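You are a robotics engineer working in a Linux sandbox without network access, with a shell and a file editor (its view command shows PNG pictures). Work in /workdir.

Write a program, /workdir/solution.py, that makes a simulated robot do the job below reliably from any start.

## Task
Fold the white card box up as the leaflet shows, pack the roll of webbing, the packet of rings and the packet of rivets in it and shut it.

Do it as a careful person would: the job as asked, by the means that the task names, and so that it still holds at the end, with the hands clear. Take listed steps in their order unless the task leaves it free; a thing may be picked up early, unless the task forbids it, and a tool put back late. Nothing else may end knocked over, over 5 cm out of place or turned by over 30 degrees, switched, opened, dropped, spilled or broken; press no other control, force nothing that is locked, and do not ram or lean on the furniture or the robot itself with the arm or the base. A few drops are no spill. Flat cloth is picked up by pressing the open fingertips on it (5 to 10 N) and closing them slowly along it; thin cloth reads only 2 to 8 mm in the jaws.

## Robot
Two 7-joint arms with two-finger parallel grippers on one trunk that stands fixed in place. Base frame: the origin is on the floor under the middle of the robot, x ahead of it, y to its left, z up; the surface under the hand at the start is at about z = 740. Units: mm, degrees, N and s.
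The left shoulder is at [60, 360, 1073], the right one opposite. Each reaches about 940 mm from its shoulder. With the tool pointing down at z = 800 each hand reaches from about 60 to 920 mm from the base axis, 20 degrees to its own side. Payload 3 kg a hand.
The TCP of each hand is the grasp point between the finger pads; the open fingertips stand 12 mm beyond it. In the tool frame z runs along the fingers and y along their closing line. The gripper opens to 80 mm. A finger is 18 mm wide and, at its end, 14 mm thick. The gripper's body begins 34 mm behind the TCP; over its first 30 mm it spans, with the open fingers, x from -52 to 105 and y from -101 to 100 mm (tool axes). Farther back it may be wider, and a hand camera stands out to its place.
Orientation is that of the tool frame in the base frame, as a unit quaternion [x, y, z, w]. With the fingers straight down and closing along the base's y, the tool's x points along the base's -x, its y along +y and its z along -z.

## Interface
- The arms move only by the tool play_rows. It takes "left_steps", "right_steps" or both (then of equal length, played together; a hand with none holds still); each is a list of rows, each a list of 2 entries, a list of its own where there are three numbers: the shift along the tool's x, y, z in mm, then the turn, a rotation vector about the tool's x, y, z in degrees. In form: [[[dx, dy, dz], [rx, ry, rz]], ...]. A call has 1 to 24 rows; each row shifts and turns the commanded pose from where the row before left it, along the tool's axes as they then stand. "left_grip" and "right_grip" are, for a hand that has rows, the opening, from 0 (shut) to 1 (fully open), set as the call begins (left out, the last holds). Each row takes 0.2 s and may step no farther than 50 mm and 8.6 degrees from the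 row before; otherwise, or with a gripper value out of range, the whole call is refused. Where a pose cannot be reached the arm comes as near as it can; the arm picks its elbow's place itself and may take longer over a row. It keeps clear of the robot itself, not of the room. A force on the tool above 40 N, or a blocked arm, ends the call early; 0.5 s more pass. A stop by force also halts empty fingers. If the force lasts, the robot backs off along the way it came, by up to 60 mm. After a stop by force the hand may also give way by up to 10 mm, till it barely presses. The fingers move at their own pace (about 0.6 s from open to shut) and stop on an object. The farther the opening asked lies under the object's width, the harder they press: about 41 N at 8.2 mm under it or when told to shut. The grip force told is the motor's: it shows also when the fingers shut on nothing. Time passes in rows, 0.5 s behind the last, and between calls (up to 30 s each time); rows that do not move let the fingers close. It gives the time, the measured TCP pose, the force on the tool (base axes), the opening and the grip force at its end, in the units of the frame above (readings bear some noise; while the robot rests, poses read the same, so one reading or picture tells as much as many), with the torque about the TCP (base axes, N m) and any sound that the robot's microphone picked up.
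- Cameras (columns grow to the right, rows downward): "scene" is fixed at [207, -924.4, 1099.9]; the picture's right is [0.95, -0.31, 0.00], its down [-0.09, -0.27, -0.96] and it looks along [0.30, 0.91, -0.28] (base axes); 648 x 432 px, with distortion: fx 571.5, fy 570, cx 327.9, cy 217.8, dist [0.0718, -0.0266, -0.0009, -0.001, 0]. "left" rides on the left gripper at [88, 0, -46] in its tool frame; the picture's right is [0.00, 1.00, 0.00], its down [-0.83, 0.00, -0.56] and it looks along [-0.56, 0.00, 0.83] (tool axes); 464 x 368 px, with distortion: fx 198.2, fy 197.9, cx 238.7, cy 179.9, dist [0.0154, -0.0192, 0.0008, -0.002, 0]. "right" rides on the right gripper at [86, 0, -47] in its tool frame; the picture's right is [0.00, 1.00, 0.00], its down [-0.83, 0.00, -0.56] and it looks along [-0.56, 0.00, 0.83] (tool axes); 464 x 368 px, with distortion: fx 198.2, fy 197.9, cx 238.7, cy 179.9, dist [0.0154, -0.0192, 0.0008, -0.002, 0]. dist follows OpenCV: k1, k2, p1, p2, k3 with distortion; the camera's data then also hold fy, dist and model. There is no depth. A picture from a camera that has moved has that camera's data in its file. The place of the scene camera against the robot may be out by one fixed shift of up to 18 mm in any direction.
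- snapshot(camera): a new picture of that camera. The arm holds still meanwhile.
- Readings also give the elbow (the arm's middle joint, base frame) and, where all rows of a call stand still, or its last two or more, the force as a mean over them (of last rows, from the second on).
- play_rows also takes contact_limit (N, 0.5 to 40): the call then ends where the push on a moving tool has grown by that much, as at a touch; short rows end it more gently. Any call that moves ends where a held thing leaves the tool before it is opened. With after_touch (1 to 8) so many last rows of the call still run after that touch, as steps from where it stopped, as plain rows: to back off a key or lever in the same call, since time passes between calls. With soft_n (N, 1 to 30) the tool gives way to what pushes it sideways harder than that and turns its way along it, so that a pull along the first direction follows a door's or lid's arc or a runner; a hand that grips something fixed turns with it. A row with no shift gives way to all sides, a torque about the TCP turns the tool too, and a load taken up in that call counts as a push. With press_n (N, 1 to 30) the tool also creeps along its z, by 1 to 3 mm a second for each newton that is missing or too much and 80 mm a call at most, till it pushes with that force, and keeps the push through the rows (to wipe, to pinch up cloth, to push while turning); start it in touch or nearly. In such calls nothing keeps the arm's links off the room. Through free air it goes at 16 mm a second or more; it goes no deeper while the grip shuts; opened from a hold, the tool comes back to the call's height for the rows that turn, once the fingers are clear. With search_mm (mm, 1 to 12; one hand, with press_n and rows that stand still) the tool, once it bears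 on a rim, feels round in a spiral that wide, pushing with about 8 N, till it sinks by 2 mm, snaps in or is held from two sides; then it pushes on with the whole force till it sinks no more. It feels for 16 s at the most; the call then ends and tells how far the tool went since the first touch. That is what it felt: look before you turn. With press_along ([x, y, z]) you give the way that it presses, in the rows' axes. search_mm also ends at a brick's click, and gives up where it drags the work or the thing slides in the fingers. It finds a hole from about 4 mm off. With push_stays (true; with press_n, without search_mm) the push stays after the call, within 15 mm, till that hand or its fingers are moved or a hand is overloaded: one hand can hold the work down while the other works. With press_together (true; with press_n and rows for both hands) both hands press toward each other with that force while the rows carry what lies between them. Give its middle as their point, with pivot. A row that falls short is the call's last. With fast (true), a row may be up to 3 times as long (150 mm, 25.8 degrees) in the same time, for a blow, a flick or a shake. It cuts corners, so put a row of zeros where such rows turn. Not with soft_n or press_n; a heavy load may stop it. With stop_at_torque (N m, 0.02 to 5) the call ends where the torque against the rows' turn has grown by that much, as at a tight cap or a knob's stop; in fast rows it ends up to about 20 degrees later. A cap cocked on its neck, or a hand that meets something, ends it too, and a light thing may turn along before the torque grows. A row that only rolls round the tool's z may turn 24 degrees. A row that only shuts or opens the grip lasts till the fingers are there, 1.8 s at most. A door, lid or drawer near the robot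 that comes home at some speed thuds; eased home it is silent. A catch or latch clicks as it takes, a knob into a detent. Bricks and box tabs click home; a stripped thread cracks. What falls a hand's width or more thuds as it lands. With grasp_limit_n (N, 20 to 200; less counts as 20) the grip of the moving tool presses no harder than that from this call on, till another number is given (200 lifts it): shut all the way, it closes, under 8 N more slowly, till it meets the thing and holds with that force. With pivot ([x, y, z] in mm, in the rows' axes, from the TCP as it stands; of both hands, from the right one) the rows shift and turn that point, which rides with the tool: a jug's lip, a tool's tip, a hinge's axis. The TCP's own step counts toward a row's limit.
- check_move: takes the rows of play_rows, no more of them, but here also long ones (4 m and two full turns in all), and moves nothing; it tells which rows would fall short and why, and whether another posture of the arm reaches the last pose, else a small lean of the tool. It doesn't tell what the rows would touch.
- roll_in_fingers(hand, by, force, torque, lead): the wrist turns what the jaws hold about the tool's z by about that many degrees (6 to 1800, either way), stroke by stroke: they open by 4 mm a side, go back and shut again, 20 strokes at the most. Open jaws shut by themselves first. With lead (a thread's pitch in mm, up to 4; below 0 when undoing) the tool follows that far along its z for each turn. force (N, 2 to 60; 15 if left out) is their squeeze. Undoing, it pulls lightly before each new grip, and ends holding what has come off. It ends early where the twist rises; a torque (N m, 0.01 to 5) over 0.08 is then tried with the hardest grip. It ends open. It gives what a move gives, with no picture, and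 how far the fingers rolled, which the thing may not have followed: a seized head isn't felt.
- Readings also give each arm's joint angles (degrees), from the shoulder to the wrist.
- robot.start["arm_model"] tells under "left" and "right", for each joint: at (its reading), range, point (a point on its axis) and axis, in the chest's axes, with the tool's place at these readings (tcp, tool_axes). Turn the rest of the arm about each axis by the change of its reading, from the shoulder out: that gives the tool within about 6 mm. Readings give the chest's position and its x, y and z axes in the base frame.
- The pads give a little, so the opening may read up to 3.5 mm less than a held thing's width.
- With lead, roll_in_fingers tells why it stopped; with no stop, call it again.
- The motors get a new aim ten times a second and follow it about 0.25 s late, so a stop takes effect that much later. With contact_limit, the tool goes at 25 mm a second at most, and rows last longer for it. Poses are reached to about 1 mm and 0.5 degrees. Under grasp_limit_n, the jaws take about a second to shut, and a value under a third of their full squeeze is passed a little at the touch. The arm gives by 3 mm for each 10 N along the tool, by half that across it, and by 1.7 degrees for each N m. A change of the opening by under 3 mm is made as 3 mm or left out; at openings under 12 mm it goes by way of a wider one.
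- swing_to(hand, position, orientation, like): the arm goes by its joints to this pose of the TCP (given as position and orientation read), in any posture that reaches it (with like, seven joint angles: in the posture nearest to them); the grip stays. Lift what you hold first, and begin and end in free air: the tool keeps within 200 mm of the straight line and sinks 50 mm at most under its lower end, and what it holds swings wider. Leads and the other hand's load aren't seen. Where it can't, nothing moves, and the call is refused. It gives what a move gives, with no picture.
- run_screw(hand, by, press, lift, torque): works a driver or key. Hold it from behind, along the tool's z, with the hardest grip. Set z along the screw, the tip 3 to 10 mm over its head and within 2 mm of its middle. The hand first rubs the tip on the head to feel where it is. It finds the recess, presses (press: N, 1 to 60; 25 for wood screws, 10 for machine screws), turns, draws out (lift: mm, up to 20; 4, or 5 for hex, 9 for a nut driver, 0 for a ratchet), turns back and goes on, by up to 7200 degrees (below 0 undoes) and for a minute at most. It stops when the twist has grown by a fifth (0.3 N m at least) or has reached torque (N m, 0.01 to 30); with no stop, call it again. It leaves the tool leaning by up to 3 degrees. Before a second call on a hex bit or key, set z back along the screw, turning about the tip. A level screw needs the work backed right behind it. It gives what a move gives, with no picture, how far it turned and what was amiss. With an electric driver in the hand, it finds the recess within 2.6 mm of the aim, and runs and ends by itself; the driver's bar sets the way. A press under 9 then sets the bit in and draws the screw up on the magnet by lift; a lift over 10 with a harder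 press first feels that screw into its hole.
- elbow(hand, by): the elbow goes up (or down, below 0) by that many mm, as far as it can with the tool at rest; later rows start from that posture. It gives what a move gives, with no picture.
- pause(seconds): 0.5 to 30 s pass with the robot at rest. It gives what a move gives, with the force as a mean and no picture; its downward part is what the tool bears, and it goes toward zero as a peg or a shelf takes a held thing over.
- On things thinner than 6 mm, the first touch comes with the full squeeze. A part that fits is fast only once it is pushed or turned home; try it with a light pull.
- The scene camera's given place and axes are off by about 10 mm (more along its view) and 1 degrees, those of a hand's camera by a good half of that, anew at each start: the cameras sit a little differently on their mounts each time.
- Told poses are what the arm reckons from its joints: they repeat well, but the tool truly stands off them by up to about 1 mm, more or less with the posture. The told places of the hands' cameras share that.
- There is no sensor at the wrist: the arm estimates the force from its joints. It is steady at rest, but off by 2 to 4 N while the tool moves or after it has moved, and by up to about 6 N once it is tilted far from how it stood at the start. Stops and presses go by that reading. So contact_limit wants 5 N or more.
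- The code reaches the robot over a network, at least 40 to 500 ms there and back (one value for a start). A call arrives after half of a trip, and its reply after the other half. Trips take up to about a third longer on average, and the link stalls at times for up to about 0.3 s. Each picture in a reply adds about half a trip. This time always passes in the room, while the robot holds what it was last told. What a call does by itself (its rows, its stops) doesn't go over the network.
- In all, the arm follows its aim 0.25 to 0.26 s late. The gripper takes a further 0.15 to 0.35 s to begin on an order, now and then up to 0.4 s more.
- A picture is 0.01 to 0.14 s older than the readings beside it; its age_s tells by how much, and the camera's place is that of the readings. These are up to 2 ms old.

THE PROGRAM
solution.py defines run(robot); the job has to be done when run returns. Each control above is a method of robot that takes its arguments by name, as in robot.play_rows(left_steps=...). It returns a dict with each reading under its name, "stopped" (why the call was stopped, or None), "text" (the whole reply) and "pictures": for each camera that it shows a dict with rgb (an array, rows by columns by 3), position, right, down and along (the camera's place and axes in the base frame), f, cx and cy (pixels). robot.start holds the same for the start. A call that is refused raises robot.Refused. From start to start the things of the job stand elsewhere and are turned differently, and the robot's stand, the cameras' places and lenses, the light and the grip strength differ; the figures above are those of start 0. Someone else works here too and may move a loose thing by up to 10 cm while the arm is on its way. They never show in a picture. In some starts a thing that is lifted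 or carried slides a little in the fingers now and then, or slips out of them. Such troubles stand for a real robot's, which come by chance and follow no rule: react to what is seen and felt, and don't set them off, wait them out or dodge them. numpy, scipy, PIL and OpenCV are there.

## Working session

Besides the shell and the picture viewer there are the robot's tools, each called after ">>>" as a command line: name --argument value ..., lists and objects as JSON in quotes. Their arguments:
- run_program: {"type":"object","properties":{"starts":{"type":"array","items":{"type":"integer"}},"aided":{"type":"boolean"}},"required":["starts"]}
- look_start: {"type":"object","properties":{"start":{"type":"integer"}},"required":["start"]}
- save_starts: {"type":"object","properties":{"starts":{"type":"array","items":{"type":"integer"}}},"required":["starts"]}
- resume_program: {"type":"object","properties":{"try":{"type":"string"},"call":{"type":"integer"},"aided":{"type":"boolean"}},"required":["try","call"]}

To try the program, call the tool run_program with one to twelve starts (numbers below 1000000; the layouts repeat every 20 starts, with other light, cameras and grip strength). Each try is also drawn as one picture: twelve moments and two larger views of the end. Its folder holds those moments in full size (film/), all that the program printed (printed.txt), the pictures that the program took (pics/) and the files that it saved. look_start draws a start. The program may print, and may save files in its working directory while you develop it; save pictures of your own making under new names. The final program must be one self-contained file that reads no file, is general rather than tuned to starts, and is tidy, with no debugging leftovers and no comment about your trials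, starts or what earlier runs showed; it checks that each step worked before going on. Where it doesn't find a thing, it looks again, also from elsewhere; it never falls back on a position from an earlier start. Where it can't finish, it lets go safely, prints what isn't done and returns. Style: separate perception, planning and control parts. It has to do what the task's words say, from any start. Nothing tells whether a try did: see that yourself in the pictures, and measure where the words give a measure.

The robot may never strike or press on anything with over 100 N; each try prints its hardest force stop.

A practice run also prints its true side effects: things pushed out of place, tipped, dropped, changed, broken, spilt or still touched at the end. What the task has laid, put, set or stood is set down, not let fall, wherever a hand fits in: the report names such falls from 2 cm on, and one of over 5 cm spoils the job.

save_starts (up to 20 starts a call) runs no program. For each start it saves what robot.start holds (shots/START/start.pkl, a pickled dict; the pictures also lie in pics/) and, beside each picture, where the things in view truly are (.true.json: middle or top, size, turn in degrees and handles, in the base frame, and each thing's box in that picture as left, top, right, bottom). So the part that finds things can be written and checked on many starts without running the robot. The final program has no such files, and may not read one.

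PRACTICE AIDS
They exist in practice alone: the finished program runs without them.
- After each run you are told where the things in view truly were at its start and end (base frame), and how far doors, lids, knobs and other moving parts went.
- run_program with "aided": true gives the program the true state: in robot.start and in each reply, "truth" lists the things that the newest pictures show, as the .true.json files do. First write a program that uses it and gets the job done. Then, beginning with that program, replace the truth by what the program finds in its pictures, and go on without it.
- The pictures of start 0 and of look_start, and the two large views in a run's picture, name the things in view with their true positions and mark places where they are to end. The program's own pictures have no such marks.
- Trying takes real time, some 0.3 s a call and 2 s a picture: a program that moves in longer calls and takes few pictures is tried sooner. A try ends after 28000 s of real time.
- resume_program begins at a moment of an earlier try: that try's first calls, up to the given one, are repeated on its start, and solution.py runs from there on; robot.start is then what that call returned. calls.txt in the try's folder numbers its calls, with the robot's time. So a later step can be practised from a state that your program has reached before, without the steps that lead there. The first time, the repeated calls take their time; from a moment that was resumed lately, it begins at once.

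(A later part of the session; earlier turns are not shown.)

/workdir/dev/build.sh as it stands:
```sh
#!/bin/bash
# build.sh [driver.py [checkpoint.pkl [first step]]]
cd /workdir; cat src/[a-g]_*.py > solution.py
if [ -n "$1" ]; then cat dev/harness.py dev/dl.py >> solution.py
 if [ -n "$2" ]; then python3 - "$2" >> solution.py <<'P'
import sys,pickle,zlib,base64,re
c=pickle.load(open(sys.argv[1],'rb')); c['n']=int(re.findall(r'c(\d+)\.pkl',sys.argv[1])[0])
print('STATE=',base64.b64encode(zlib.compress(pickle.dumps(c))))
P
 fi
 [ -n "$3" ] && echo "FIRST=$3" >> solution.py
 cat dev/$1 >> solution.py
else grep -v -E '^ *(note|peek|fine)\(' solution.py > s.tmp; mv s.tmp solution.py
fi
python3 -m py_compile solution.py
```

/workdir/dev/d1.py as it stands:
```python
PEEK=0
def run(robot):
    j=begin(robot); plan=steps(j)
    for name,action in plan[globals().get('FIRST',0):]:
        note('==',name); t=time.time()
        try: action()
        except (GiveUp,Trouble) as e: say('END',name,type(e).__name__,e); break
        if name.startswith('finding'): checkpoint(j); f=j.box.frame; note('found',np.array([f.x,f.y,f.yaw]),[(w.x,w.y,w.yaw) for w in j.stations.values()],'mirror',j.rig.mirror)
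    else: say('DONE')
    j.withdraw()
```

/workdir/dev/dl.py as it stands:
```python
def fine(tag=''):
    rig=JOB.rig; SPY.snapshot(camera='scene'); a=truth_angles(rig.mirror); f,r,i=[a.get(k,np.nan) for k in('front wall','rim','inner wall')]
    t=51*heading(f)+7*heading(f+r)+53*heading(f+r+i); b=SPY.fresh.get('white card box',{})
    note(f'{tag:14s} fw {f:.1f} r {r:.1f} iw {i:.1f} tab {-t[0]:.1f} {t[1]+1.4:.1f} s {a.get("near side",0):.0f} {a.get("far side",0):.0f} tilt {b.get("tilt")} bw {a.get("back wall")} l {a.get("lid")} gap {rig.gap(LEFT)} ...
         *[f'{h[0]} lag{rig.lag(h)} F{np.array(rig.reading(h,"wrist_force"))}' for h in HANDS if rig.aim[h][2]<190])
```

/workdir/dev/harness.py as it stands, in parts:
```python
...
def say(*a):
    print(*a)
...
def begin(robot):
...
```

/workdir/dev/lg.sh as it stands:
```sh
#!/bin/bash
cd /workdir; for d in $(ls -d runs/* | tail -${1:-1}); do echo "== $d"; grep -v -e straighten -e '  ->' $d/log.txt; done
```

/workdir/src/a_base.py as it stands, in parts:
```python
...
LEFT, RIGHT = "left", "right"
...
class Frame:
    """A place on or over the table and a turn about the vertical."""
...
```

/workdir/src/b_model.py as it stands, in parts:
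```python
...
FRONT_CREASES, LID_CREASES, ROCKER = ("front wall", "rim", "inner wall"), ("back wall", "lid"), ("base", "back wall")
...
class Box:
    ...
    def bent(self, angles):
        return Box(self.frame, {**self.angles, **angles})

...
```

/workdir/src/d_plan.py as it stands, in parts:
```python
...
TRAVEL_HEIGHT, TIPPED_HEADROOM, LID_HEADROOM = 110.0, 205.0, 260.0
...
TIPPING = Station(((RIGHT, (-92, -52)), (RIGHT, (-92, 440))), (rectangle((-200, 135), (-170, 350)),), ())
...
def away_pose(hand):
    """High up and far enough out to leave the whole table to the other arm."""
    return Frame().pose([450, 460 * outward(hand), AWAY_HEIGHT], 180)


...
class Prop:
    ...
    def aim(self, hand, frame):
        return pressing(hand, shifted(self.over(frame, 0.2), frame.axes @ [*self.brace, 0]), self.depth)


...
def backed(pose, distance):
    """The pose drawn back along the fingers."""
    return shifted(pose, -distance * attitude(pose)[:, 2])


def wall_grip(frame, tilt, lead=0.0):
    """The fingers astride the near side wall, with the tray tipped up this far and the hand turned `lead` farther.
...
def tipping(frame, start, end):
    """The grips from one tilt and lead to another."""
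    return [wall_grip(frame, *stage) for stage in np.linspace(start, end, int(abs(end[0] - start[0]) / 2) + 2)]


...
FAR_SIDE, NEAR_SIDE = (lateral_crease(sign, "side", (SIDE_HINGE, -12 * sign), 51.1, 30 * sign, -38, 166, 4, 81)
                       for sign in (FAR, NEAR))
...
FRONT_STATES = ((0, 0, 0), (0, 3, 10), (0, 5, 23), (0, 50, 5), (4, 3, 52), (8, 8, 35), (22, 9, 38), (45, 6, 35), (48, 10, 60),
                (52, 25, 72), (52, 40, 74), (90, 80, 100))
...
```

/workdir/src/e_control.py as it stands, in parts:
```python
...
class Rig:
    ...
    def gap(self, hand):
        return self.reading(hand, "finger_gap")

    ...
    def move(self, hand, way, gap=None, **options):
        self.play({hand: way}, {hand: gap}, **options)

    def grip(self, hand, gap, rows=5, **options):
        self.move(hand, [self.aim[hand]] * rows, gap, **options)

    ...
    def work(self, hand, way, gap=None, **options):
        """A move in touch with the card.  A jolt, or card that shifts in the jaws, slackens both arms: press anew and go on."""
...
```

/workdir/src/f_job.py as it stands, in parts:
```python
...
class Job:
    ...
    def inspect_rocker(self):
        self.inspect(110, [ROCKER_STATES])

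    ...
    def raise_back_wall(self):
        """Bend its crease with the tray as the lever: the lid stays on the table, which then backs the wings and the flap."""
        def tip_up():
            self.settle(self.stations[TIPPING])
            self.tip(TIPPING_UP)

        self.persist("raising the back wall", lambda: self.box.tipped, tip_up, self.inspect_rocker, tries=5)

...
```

>>> resume_program --try "122_start28" --call 272 --aided true

```text
start 28: the program ran to its end; ended at 810 s after 88 calls; force stops 0; side effects: none; picture: runs/124_start28/film.png
truly, at the start (base frame, mm): white card box middle [527.0, 5.0, 741.0], turned -19.0 degrees; roll of webbing middle [697.0, -321.0, 750.0], turned -58.0 degrees; white card box inside top [528.0, 7.0, 743.0], turned -19.0 degrees; packet of rings middle [611.0, -428.0, 750.0], turned -79.0 degrees; packet of rivets middle [595.0, 432.0, 750.0], turned 56.0 degrees; white card box lid middle [599.0, 212.0, 741.0], turned to 0.0 degrees (shut 90.0, open 0.0); white card box lid flap middle [633.0, 309.0, 741.0], turned to 0.0 degrees (shut 90.0, open 0.0); white card box right lid wing middle [701.0, 180.0, 741.0], turned to 0.0 degrees (shut 90.0, open 0.0); white card box back wall middle [564.0, 111.0, 741.0], turned to -0.0 degrees (shut 90.0, open 0.0); white card box left lid wing middle [500.0, 251.0, 741.0], turned to 0.0 degrees (shut 90.0, open 0.0); white card box inner wall middle [472.0, -155.0, 741.0], turned to -0.0 degrees (shut 90.0, open 0.0); white card box wall top middle [481.0, -128.0, 741.0], turned to -0.0 degrees (shut 90.0, open 0.0); white card box right back ear middle [675.0, 72.0, 741.0], turned to 0.0 degrees (shut 90.0, open 0.0); white card box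 right front ear middle [601.0, -139.0, 741.0], turned to -0.0 degrees (shut 90.0, open 0.0); white card box front wall middle [490.0, -101.0, 741.0], turned to -0.0 degrees (shut 90.0, open 0.0); white card box left back ear middle [454.0, 149.0, 741.0], turned to 0.0 degrees (shut 90.0, open 0.0)
truly, at the end (base frame, mm): white card box middle [492.0, -88.0, 795.0], turned -6.0 degrees; roll of webbing middle [709.0, -410.0, 750.0], turned -58.0 degrees; white card box inside top [492.0, -86.0, 795.0], turned -6.0 degrees; packet of rings middle [611.0, -428.0, 750.0], turned -79.0 degrees; packet of rivets middle [595.0, 432.0, 750.0], turned 56.0 degrees; white card box front wall middle [487.0, -140.0, 870.0], turned to 89.5 degrees (shut 90.0, open 0.0); white card box right lid wing middle [599.0, 106.0, 761.0], turned to 87.9 degrees (shut 90.0, open 0.0); white card box inner wall middle [488.0, -134.0, 866.0], turned to 95.3 degrees (shut 90.0, open 0.0); white card box wall top middle [489.0, -121.0, 888.0], turned to 83.8 degrees (shut 90.0, open 0.0); white card box lid middle [512.0, 112.0, 742.0], turned to -0.2 degrees (shut 90.0, open 0.0); white card box right back ear middle [563.0, -12.0, 763.0], turned to 86.8 degrees (shut 90.0, open 0.0); white card box right side middle [585.0, -81.0, 815.0], turned to 88.9 degrees (shut 90.0, open 0.0); white card box lid flap middle [522.0, 213.0, 742.0], turned to 0.0 degrees (shut 90.0, open 0.0); white card box back wall middle [501.0, 5.0, 742.0], turned to 38.6 degrees (shut 90.0, open 0.0); white card box left back ear middle [438.0, -1.0, 763.0], turned to 87.9 degrees (shut 90.0, open 0.0); white card box left lid wing middle [406.0, 125.0, 742.0], turned to 0.2 degrees (shut 90.0, open 0.0)
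truly, parts that move: white card box lid turns from 90 (shut) to 0 (open) degrees: 0 at the start, -0.3 to 5.3 on the way, -0.2 at the end; white card box lid flap turns from 90 (shut) to 0 (open) degrees: 0 at the start, 0 to 0.1 on the way, 0 at the end; white card box right lid wing turns from 90 (shut) to 0 (open) degrees: 0 at the start, 0 to 166.4 on the way, 87.9 at the end; white card box back wall turns from 90 (shut) to 0 (open) degrees: -0 at the start, -0.4 to 90.5 on the way, 38.6 at the end; white card box left lid wing turns from 90 (shut) to 0 (open) degrees: 0 at the start, 0 to 0.2 on the way, 0.2 at the end; white card box inner wall turns from 90 (shut) to 0 (open) degrees: -0 at the start, -0 to 95.3 on the way, 95.3 at the end; white card box wall top turns from 90 (shut) to 0 (open) degrees: -0 at the start, -0 to 84.1 on the way, 83.8 at the end; white card box right back ear turns from 90 (shut) to 0 (open) degrees: 0 at the start, 0 to 90 on the way, 86.8 at the end
sliding the box into place: the box seems to have moved
DONE
```

```bash
cd /workdir; bash dev/lg.sh | sed -e 's/fw.*tilt/tilt/' | cut -c1-170
```

```text
== runs/124_start28
[272] == raising the back wall
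[276] approach 0.73 [ 0.3 -2.   0. ] -0.2
[279] held           tilt 0 bw -0.0 l 0.0 gap 70.0 2.7 g 35.2 clicks 0 r lag[-0.3 -0.1  0. ] F[1.1 0.5 1.8]
[282] free           tilt 0 bw -0.2 l 0.2 gap 70.0 43.5 g 0.0 clicks 0 r lag[ 0.1 -0.3  0.3] F[ 0.4 -0.5  1.5]
[288] approach 0.69 [ 2.4 -1.4  0. ] 0.2
[291] held           tilt 0 bw -0.0 l 0.0 gap 70.0 2.7 g 35.1 clicks 0 r lag[-0.6 -0.4  0.3] F[-0.1  0.4  0.5]
[295] tipped         tilt 89 bw 88.6 l 0.2 gap 70.0 2.7 g 35.0 clicks 0 r lag[-1.  -0.3  2.8] F[-2.  -2.6  1.5]
[299] tipped         tilt 45 bw 45.7 l -0.3 gap 70.0 2.7 g 35.0 clicks 0 r lag[-0.1 -0.2  5.9] F[-0.4 -4.6 12.4]
[302] tipped         tilt 94 bw 90.5 l 3.5 gap 70.0 2.7 g 35.1 clicks 0 r lag[-0.1 -1.4  2.9] F[-1.4 -1.7  3.3]
[306] tipped         tilt 47 bw 46.9 l -0.2 gap 70.0 2.7 g 34.9 clicks 0 r lag[-0.8 -2.4  4.8] F[ 1.2 -4.7  8.2]
[308] free           tilt 39 bw 39.5 l -0.3 gap 70.0 43.9 g 0.1 clicks 0 r lag[-0.9 -2.4  4.7] F[ 1.7 -2.   0.2]
[315] track 0.79
[315] inspect t=705 box 496.6 -125.3 -5.3 err -1.8 0.9 -0.3 | est b=36 bw=36 | true r=84 fs=89 iw=95 fw=90 fbe=87 ns=90 bw=40 nbe=88 b=39
[315] == folding the far wing
[319] approach 0.63 [ 5.2 -0.   0. ] -0.3
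[323] track 0.71
[323] inspect t=722 box 497.3 -125.4 -5.2 err -1.0 0.8 -0.2 | est b=37 bw=37 | true 
[329] held           tilt 39 bw 39.5 l -0.3 gap 70.0 2.7 g 35.0 clicks 0 r lag[ 0.1 -0.1  0.2] F[ 0.9 -1.3  0.6]
[332] free           tilt 39 bw 39.5 l -0.3 gap 70.0 43.5 g 0.0 clicks 0 r lag[ 0.1 -0.5  0.2] F[ 0.5 -1.6 -0.1]
[337] approach 0.85 [-0.1 -2.   0. ] -0.4
[345] bite far wing dz -0.13 z 0.4 then 2.4 resisted 4.5
[346]    left 5.9
[360] track 0.72
[360] inspect t=809 box 489.9 -107.1 -6.2 err -0.2 -0.8 -0.2 | est b=37 bw=37 fwg=87 | true fwg=88
```

```bash
cd /workdir; cat > dev/e_slip2.py <<'E'
PEEK=0
def run(robot):
    j=begin(robot); j.box=j.box.bent({**dict(zip(FRONT_CREASES,FRONT_STATES[-1])), FAR_SIDE.name: 89, NEAR_SIDE.name: 89})
    j.stations[TIPPING]=Frame(505,-120,-10)
    j.raise_back_wall(); say('DONE')
E
bash dev/build.sh e_slip2.py runs/122_start28/c272.pkl
```

```text
(no output)
```

>>> resume_program --try "122_start28" --call 272 --aided true

```text
start 28: the program ran to its end; ended at 706 s after 43 calls; force stops 0; side effects: none; picture: runs/125_start28/film.png
truly, at the start (base frame, mm): white card box middle [527.0, 5.0, 741.0], turned -19.0 degrees; roll of webbing middle [697.0, -321.0, 750.0], turned -58.0 degrees; white card box inside top [528.0, 7.0, 743.0], turned -19.0 degrees; packet of rings middle [611.0, -428.0, 750.0], turned -79.0 degrees; packet of rivets middle [595.0, 432.0, 750.0], turned 56.0 degrees; white card box lid middle [599.0, 212.0, 741.0], turned to 0.0 degrees (shut 90.0, open 0.0); white card box lid flap middle [633.0, 309.0, 741.0], turned to 0.0 degrees (shut 90.0, open 0.0); white card box right lid wing middle [701.0, 180.0, 741.0], turned to 0.0 degrees (shut 90.0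, open 0.0); white card box back wall middle [564.0, 111.0, 741.0], turned to -0.0 degrees (shut 90.0, open 0.0); white card box left lid wing middle [500.0, 251.0, 741.0], turned to 0.0 degrees (shut 90.0, open 0.0); white card box inner wall middle [472.0, -155.0, 741.0], turned to -0.0 degrees (shut 90.0, open 0.0); white card box wall top middle [481.0, -128.0, 741.0], turned to -0.0 degrees (shut 90.0, open 0.0); white card box right back ear middle [675.0, 72.0, 741.0], turned to 0.0 degrees (shut 90.0, open 0.0); white card box right front ear middle [601.0, -139.0, 741.0], turned to -0.0 degrees (shut 90.0, open 0.0); white card box front wall middle [490.0, -101.0, 741.0], turned to -0.0 degrees (shut 90.0, open 0.0); white card box left back ear middle [454.0, 149.0, 741.0], turned to 0.0 degrees (shut 90.0, open 0.0)
truly, at the end (base frame, mm): white card box middle [506.0, -108.0, 796.0], turned -10.0 degrees; roll of webbing middle [709.0, -410.0, 750.0], turned -58.0 degrees; white card box inside top [506.0, -106.0, 796.0], turned -10.0 degrees; packet of rings middle [611.0, -428.0, 750.0], turned -79.0 degrees; packet of rivets middle [595.0, 432.0, 750.0], turned 56.0 degrees; white card box wall top middle [500.0, -140.0, 889.0], turned to 83.9 degrees (shut 90.0, open 0.0); white card box right side middle [599.0, -109.0, 816.0], turned to 89.0 degrees (shut 90.0, open 0.0); white card box inner wall middle [498.0, -153.0, 867.0], turned to 95.2 degrees (shut 90.0, open 0.0); white card box front wall middle [497.0, -159.0, 871.0], turned to 89.5 degrees (shut 90.0, open 0.0); white card box right back ear middle [583.0, -39.0, 763.0], turned to 86.9 degrees (shut 90.0, open 0.0); white card box left side middle [419.0, -76.0, 816.0], turned to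 90.2 degrees (shut 90.0, open 0.0); white card box back wall middle [523.0, -17.0, 742.0], turned to 39.3 degrees (shut 90.0, open 0.0); white card box left back ear middle [459.0, -17.0, 763.0], turned to 88.0 degrees (shut 90.0, open 0.0); white card box lid flap middle [560.0, 189.0, 742.0], turned to 0.0 degrees (shut 90.0, open 0.0); white card box right lid wing middle [647.0, 73.0, 742.0], turned to 0.4 degrees (shut 90.0, open 0.0); white card box lid middle [541.0, 88.0, 742.0], turned to -0.3 degrees (shut 90.0, open 0.0)
truly, parts that move: white card box lid turns from 90 (shut) to 0 (open) degrees: 0 at the start, -0.3 to 5.3 on the way, -0.3 at the end; white card box lid flap turns from 90 (shut) to 0 (open) degrees: 0 at the start, 0 to 0 on the way, 0 at the end; white card box right lid wing turns from 90 (shut) to 0 (open) degrees: 0 at the start, 0 to 0.4 on the way, 0.4 at the end; white card box back wall turns from 90 (shut) to 0 (open) degrees: -0 at the start, -0.1 to 90.5 on the way, 39.3 at the end; white card box left lid wing turns from 90 (shut) to 0 (open) degrees: 0 at the start, 0 to 0.2 on the way, 0.2 at the end; white card box inner wall turns from 90 (shut) to 0 (open) degrees: -0 at the start, -0 to 95.2 on the way, 95.2 at the end; white card box wall top turns from 90 (shut) to 0 (open) degrees: -0 at the start, -0 to 84.1 on the way, 83.9 at the end; white card box right back ear turns from 90 (shut) to 0 (open) degrees: 0 at the start, 0 to 90.1 on the way, 86.9 at the end
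DONE
```

```bash
cd /workdir; bash dev/lg.sh | sed -e 's/fw.*tilt/tilt/' | cut -c1-170
```

```text
== runs/125_start28
[276] approach 0.91 [-2.4 -2.   0. ] -0.5
[279] held           tilt 0 bw -0.0 l 0.0 gap 70.0 2.7 g 35.2 clicks 0 r lag[-0.3 -0.1  0. ] F[1.1 0.5 1.8]
[282] free           tilt 0 bw -0.1 l 0.0 gap 70.0 43.5 g 0.0 clicks 0 r lag[ 0.1 -0.4  0.2] F[ 0.6 -0.8  1.2]
[288] approach 0.98 [-0.2 -0.8  0. ] -0.2
[291] held           tilt 0 bw 0.0 l -0.0 gap 70.0 2.7 g 35.0 clicks 0 r lag[-0.6  0.2  0.6] F[-0.5  0.2  0.1]
[295] tipped         tilt 89 bw 88.7 l 0.7 gap 70.0 2.7 g 34.7 clicks 0 r lag[-0.2  0.1  2. ] F[-1.  -1.9  1.4]
[299] tipped         tilt 46 bw 45.9 l -0.3 gap 70.0 2.7 g 34.7 clicks 0 r lag[-0.3 -0.3  5.8] F[ 0.2 -4.3 14. ]
[302] tipped         tilt 95 bw 90.4 l 4.2 gap 70.0 2.7 g 35.1 clicks 0 r lag[ 0.1 -1.   2.1] F[-2.5 -0.5  2.1]
[306] tipped         tilt 47 bw 47.3 l -0.2 gap 70.0 2.7 g 35.1 clicks 0 r lag[-0.8 -2.   4.8] F[ 0.2 -3.5  9.1]
[308] free           tilt 39 bw 39.3 l -0.3 gap 70.0 43.9 g 0.1 clicks 0 r lag[-1.1 -1.8  4.6] F[ 0.3 -1.9  1.2]
[315] track 0.95
[315] inspect t=706 box 501.5 -127.1 -10.4 err -1.2 -0.1 -0.4 | est b=39 bw=39 | true r=84 fs=89 iw=95 fw=90 fbe=87 ns=90 bw=39 nbe=88 b=39
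```

```bash
cd /workdir; cat > dev/e_slip3.py <<'E'
PEEK=0
def run(robot):
    j=begin(robot); j.box=j.box.bent({**dict(zip(FRONT_CREASES,FRONT_STATES[-1])), FAR_SIDE.name: 89, NEAR_SIDE.name: 89}); rig=j.rig
    frame=Frame(505,-120,-10); j.box=replace(j.box,frame=frame); rig.headroom=TIPPED_HEADROOM
    rig.aim={RIGHT:wall_grip(frame,92,0),LEFT:away_pose(LEFT)}; goal=(92,0)
    fine('slipped')
    rig.work(RIGHT, tipping(frame, goal, (min(goal[0], 12 if rig.gap(RIGHT) > 1 else 60), 0)))
    fine('lowered')
    rig.grip(RIGHT,44,grasp_limit_n=200); fine('open'); rig.move(RIGHT,[backed(rig.aim[RIGHT],45)],mm=15)
    j.inspect_rocker()
    j.raise_back_wall(); say('DONE')
E
bash dev/build.sh e_slip3.py runs/122_start28/c272.pkl
```

```text
(no output)
```

>>> resume_program --try "122_start28" --call 294 --aided true

```text
start 28: the program ran to its end; ended at 784 s after 56 calls; force stops 0; side effects: none; picture: runs/126_start28/film.png
truly, at the start (base frame, mm): white card box middle [527.0, 5.0, 741.0], turned -19.0 degrees; roll of webbing middle [697.0, -321.0, 750.0], turned -58.0 degrees; white card box inside top [528.0, 7.0, 743.0], turned -19.0 degrees; packet of rings middle [611.0, -428.0, 750.0], turned -79.0 degrees; packet of rivets middle [595.0, 432.0, 750.0], turned 56.0 degrees; white card box lid middle [599.0, 212.0, 741.0], turned to 0.0 degrees (shut 90.0, open 0.0); white card box lid flap middle [633.0, 309.0, 741.0], turned to 0.0 degrees (shut 90.0, open 0.0); white card box right lid wing middle [701.0, 180.0, 741.0], turned to 0.0 degrees (shut 90.0, open 0.0); white card box back wall middle [564.0, 111.0, 741.0], turned to -0.0 degrees (shut 90.0, open 0.0); white card box left lid wing middle [500.0, 251.0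, 741.0], turned to 0.0 degrees (shut 90.0, open 0.0); white card box inner wall middle [472.0, -155.0, 741.0], turned to -0.0 degrees (shut 90.0, open 0.0); white card box wall top middle [481.0, -128.0, 741.0], turned to -0.0 degrees (shut 90.0, open 0.0); white card box right back ear middle [675.0, 72.0, 741.0], turned to 0.0 degrees (shut 90.0, open 0.0); white card box right front ear middle [601.0, -139.0, 741.0], turned to -0.0 degrees (shut 90.0, open 0.0); white card box front wall middle [490.0, -101.0, 741.0], turned to -0.0 degrees (shut 90.0, open 0.0); white card box left back ear middle [454.0, 149.0, 741.0], turned to 0.0 degrees (shut 90.0, open 0.0)
truly, at the end (base frame, mm): white card box middle [500.0, -111.0, 796.0], turned -5.0 degrees; roll of webbing middle [709.0, -410.0, 750.0], turned -58.0 degrees; white card box inside top [501.0, -109.0, 796.0], turned -5.0 degrees; packet of rings middle [611.0, -428.0, 750.0], turned -79.0 degrees; packet of rivets middle [595.0, 432.0, 750.0], turned 56.0 degrees; white card box wall top middle [498.0, -144.0, 888.0], turned to 83.9 degrees (shut 90.0, open 0.0); white card box right side middle [593.0, -103.0, 816.0], turned to 88.9 degrees (shut 90.0, open 0.0); white card box inner wall middle [497.0, -156.0, 867.0], turned to 95.2 degrees (shut 90.0, open 0.0); white card box front wall middle [496.0, -162.0, 870.0], turned to 89.5 degrees (shut 90.0, open 0.0); white card box right back ear middle [570.0, -34.0, 763.0], turned to 86.8 degrees (shut 90.0, open 0.0); white card box left side middle [411.0, -88.0, 816.0], turned to 90.7 degrees (shut 90.0, open 0.0); white card box back wall middle [508.0, -18.0, 742.0], turned to 39.2 degrees (shut 90.0, open 0.0); white card box left back ear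 middle [445.0, -25.0, 763.0], turned to 88.0 degrees (shut 90.0, open 0.0); white card box lid flap middle [525.0, 190.0, 742.0], turned to 0.1 degrees (shut 90.0, open 0.0); white card box right lid wing middle [623.0, 83.0, 742.0], turned to 0.4 degrees (shut 90.0, open 0.0); white card box lid middle [517.0, 88.0, 742.0], turned to -0.3 degrees (shut 90.0, open 0.0)
truly, parts that move: white card box lid turns from 90 (shut) to 0 (open) degrees: 0 at the start, -1.5 to 5.3 on the way, -0.3 at the end; white card box lid flap turns from 90 (shut) to 0 (open) degrees: 0 at the start, 0 to 0.1 on the way, 0.1 at the end; white card box right lid wing turns from 90 (shut) to 0 (open) degrees: 0 at the start, 0 to 0.4 on the way, 0.4 at the end; white card box back wall turns from 90 (shut) to 0 (open) degrees: -0 at the start, -0.1 to 90.5 on the way, 39.2 at the end; white card box left lid wing turns from 90 (shut) to 0 (open) degrees: 0 at the start, 0 to 0.3 on the way, 0.3 at the end; white card box inner wall turns from 90 (shut) to 0 (open) degrees: -0 at the start, -0 to 95.2 on the way, 95.2 at the end; white card box wall top turns from 90 (shut) to 0 (open) degrees: -0 at the start, -0 to 84.1 on the way, 83.9 at the end; white card box right back ear turns from 90 (shut) to 0 (open) degrees: 0 at the start, 0 to 90.1 on the way, 86.8 at the end
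DONE
```

```bash
cd /workdir; bash dev/lg.sh | sed -e 's/fw.*tilt/tilt/' | cut -c1-170
```

```text
== runs/126_start28
[273] slipped        tilt 90 bw 88.0 l 1.8 gap 70.0 2.7 g 34.7 clicks 0 r lag[-0.1  0.4  2.1] F[-1.7 -2.1  0.7]
[276] lowered        tilt 10 bw 30.0 l -0.8 gap 70.0 2.7 g 34.6 clicks 0 r lag[-0.7 -0.8  3.6] F[ 0.7 -0.2  0.1]
[278] open           tilt 0 bw 29.0 l -1.4 gap 70.0 43.9 g 0.0 clicks 0 r lag[-0.4 -0.5  3.6] F[1. 0. 0.]
[285] track 0.93
[285] inspect t=663 box 502.5 -119.0 -9.9 err -1.5 -0.0 0.1 | est b=0 bw=29 | true fbe=87 bw=29 fs=89 nbe=88 r=84 ns=90 iw=95
[289] approach 0.98 [ 1.1 -1.2  0. ] -0.1
[292] held           tilt 0 bw 29.0 l -1.5 gap 70.0 2.7 g 35.0 clicks 0 r lag[-0.1  0.   0.6] F[0.4 0.7 1.3]
[295] free           tilt 0 bw 29.0 l -1.5 gap 70.0 43.5 g 0.3 clicks 0 r lag[-0.4 -0.3 -0.9] F[-0.6  0.6  0.4]
[301] approach 0.98 [-0.4 -1.2  0. ] -0.3
[304] held           tilt 0 bw 29.0 l -1.5 gap 70.0 2.7 g 34.6 clicks 0 r lag[-0.7  0.3 -0.5] F[0.3 0.1 0.6]
[308] tipped         tilt 92 bw 89.3 l 2.4 gap 70.0 2.7 g 35.4 clicks 0 r lag[-0.8 -0.5  1.9] F[-1.5 -1.6  1. ]
[312] tipped         tilt 47 bw 47.4 l -0.4 gap 70.0 2.7 g 34.9 clicks 0 r lag[-0.3 -1.5  6.6] F[-2.7 -7.6 20.1]
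[315] tipped         tilt 96 bw 90.5 l 5.3 gap 70.0 2.7 g 34.4 clicks 0 r lag[-0.  -1.4  2. ] F[-1.7 -2.4  1. ]
[319] tipped         tilt 48 bw 48.5 l -0.3 gap 70.0 2.7 g 35.3 clicks 0 r lag[ 0.1 -3.1  5.4] F[ 0.8 -3.5 10.2]
[321] free           tilt 39 bw 39.2 l -0.3 gap 70.0 44.2 g 0.0 clicks 0 r lag[ 0.2 -3.3  5.4] F[ 1.  -1.1  0.1]
[328] track 0.95
[328] inspect t=783 box 497.9 -130.1 -4.8 err -0.5 0.1 0.2 | est b=38 bw=39 | true fw=90 bw=39 b=39
```

```bash
cd /workdir; bash dev/build.sh d1.py
```

```text
(no output)
```

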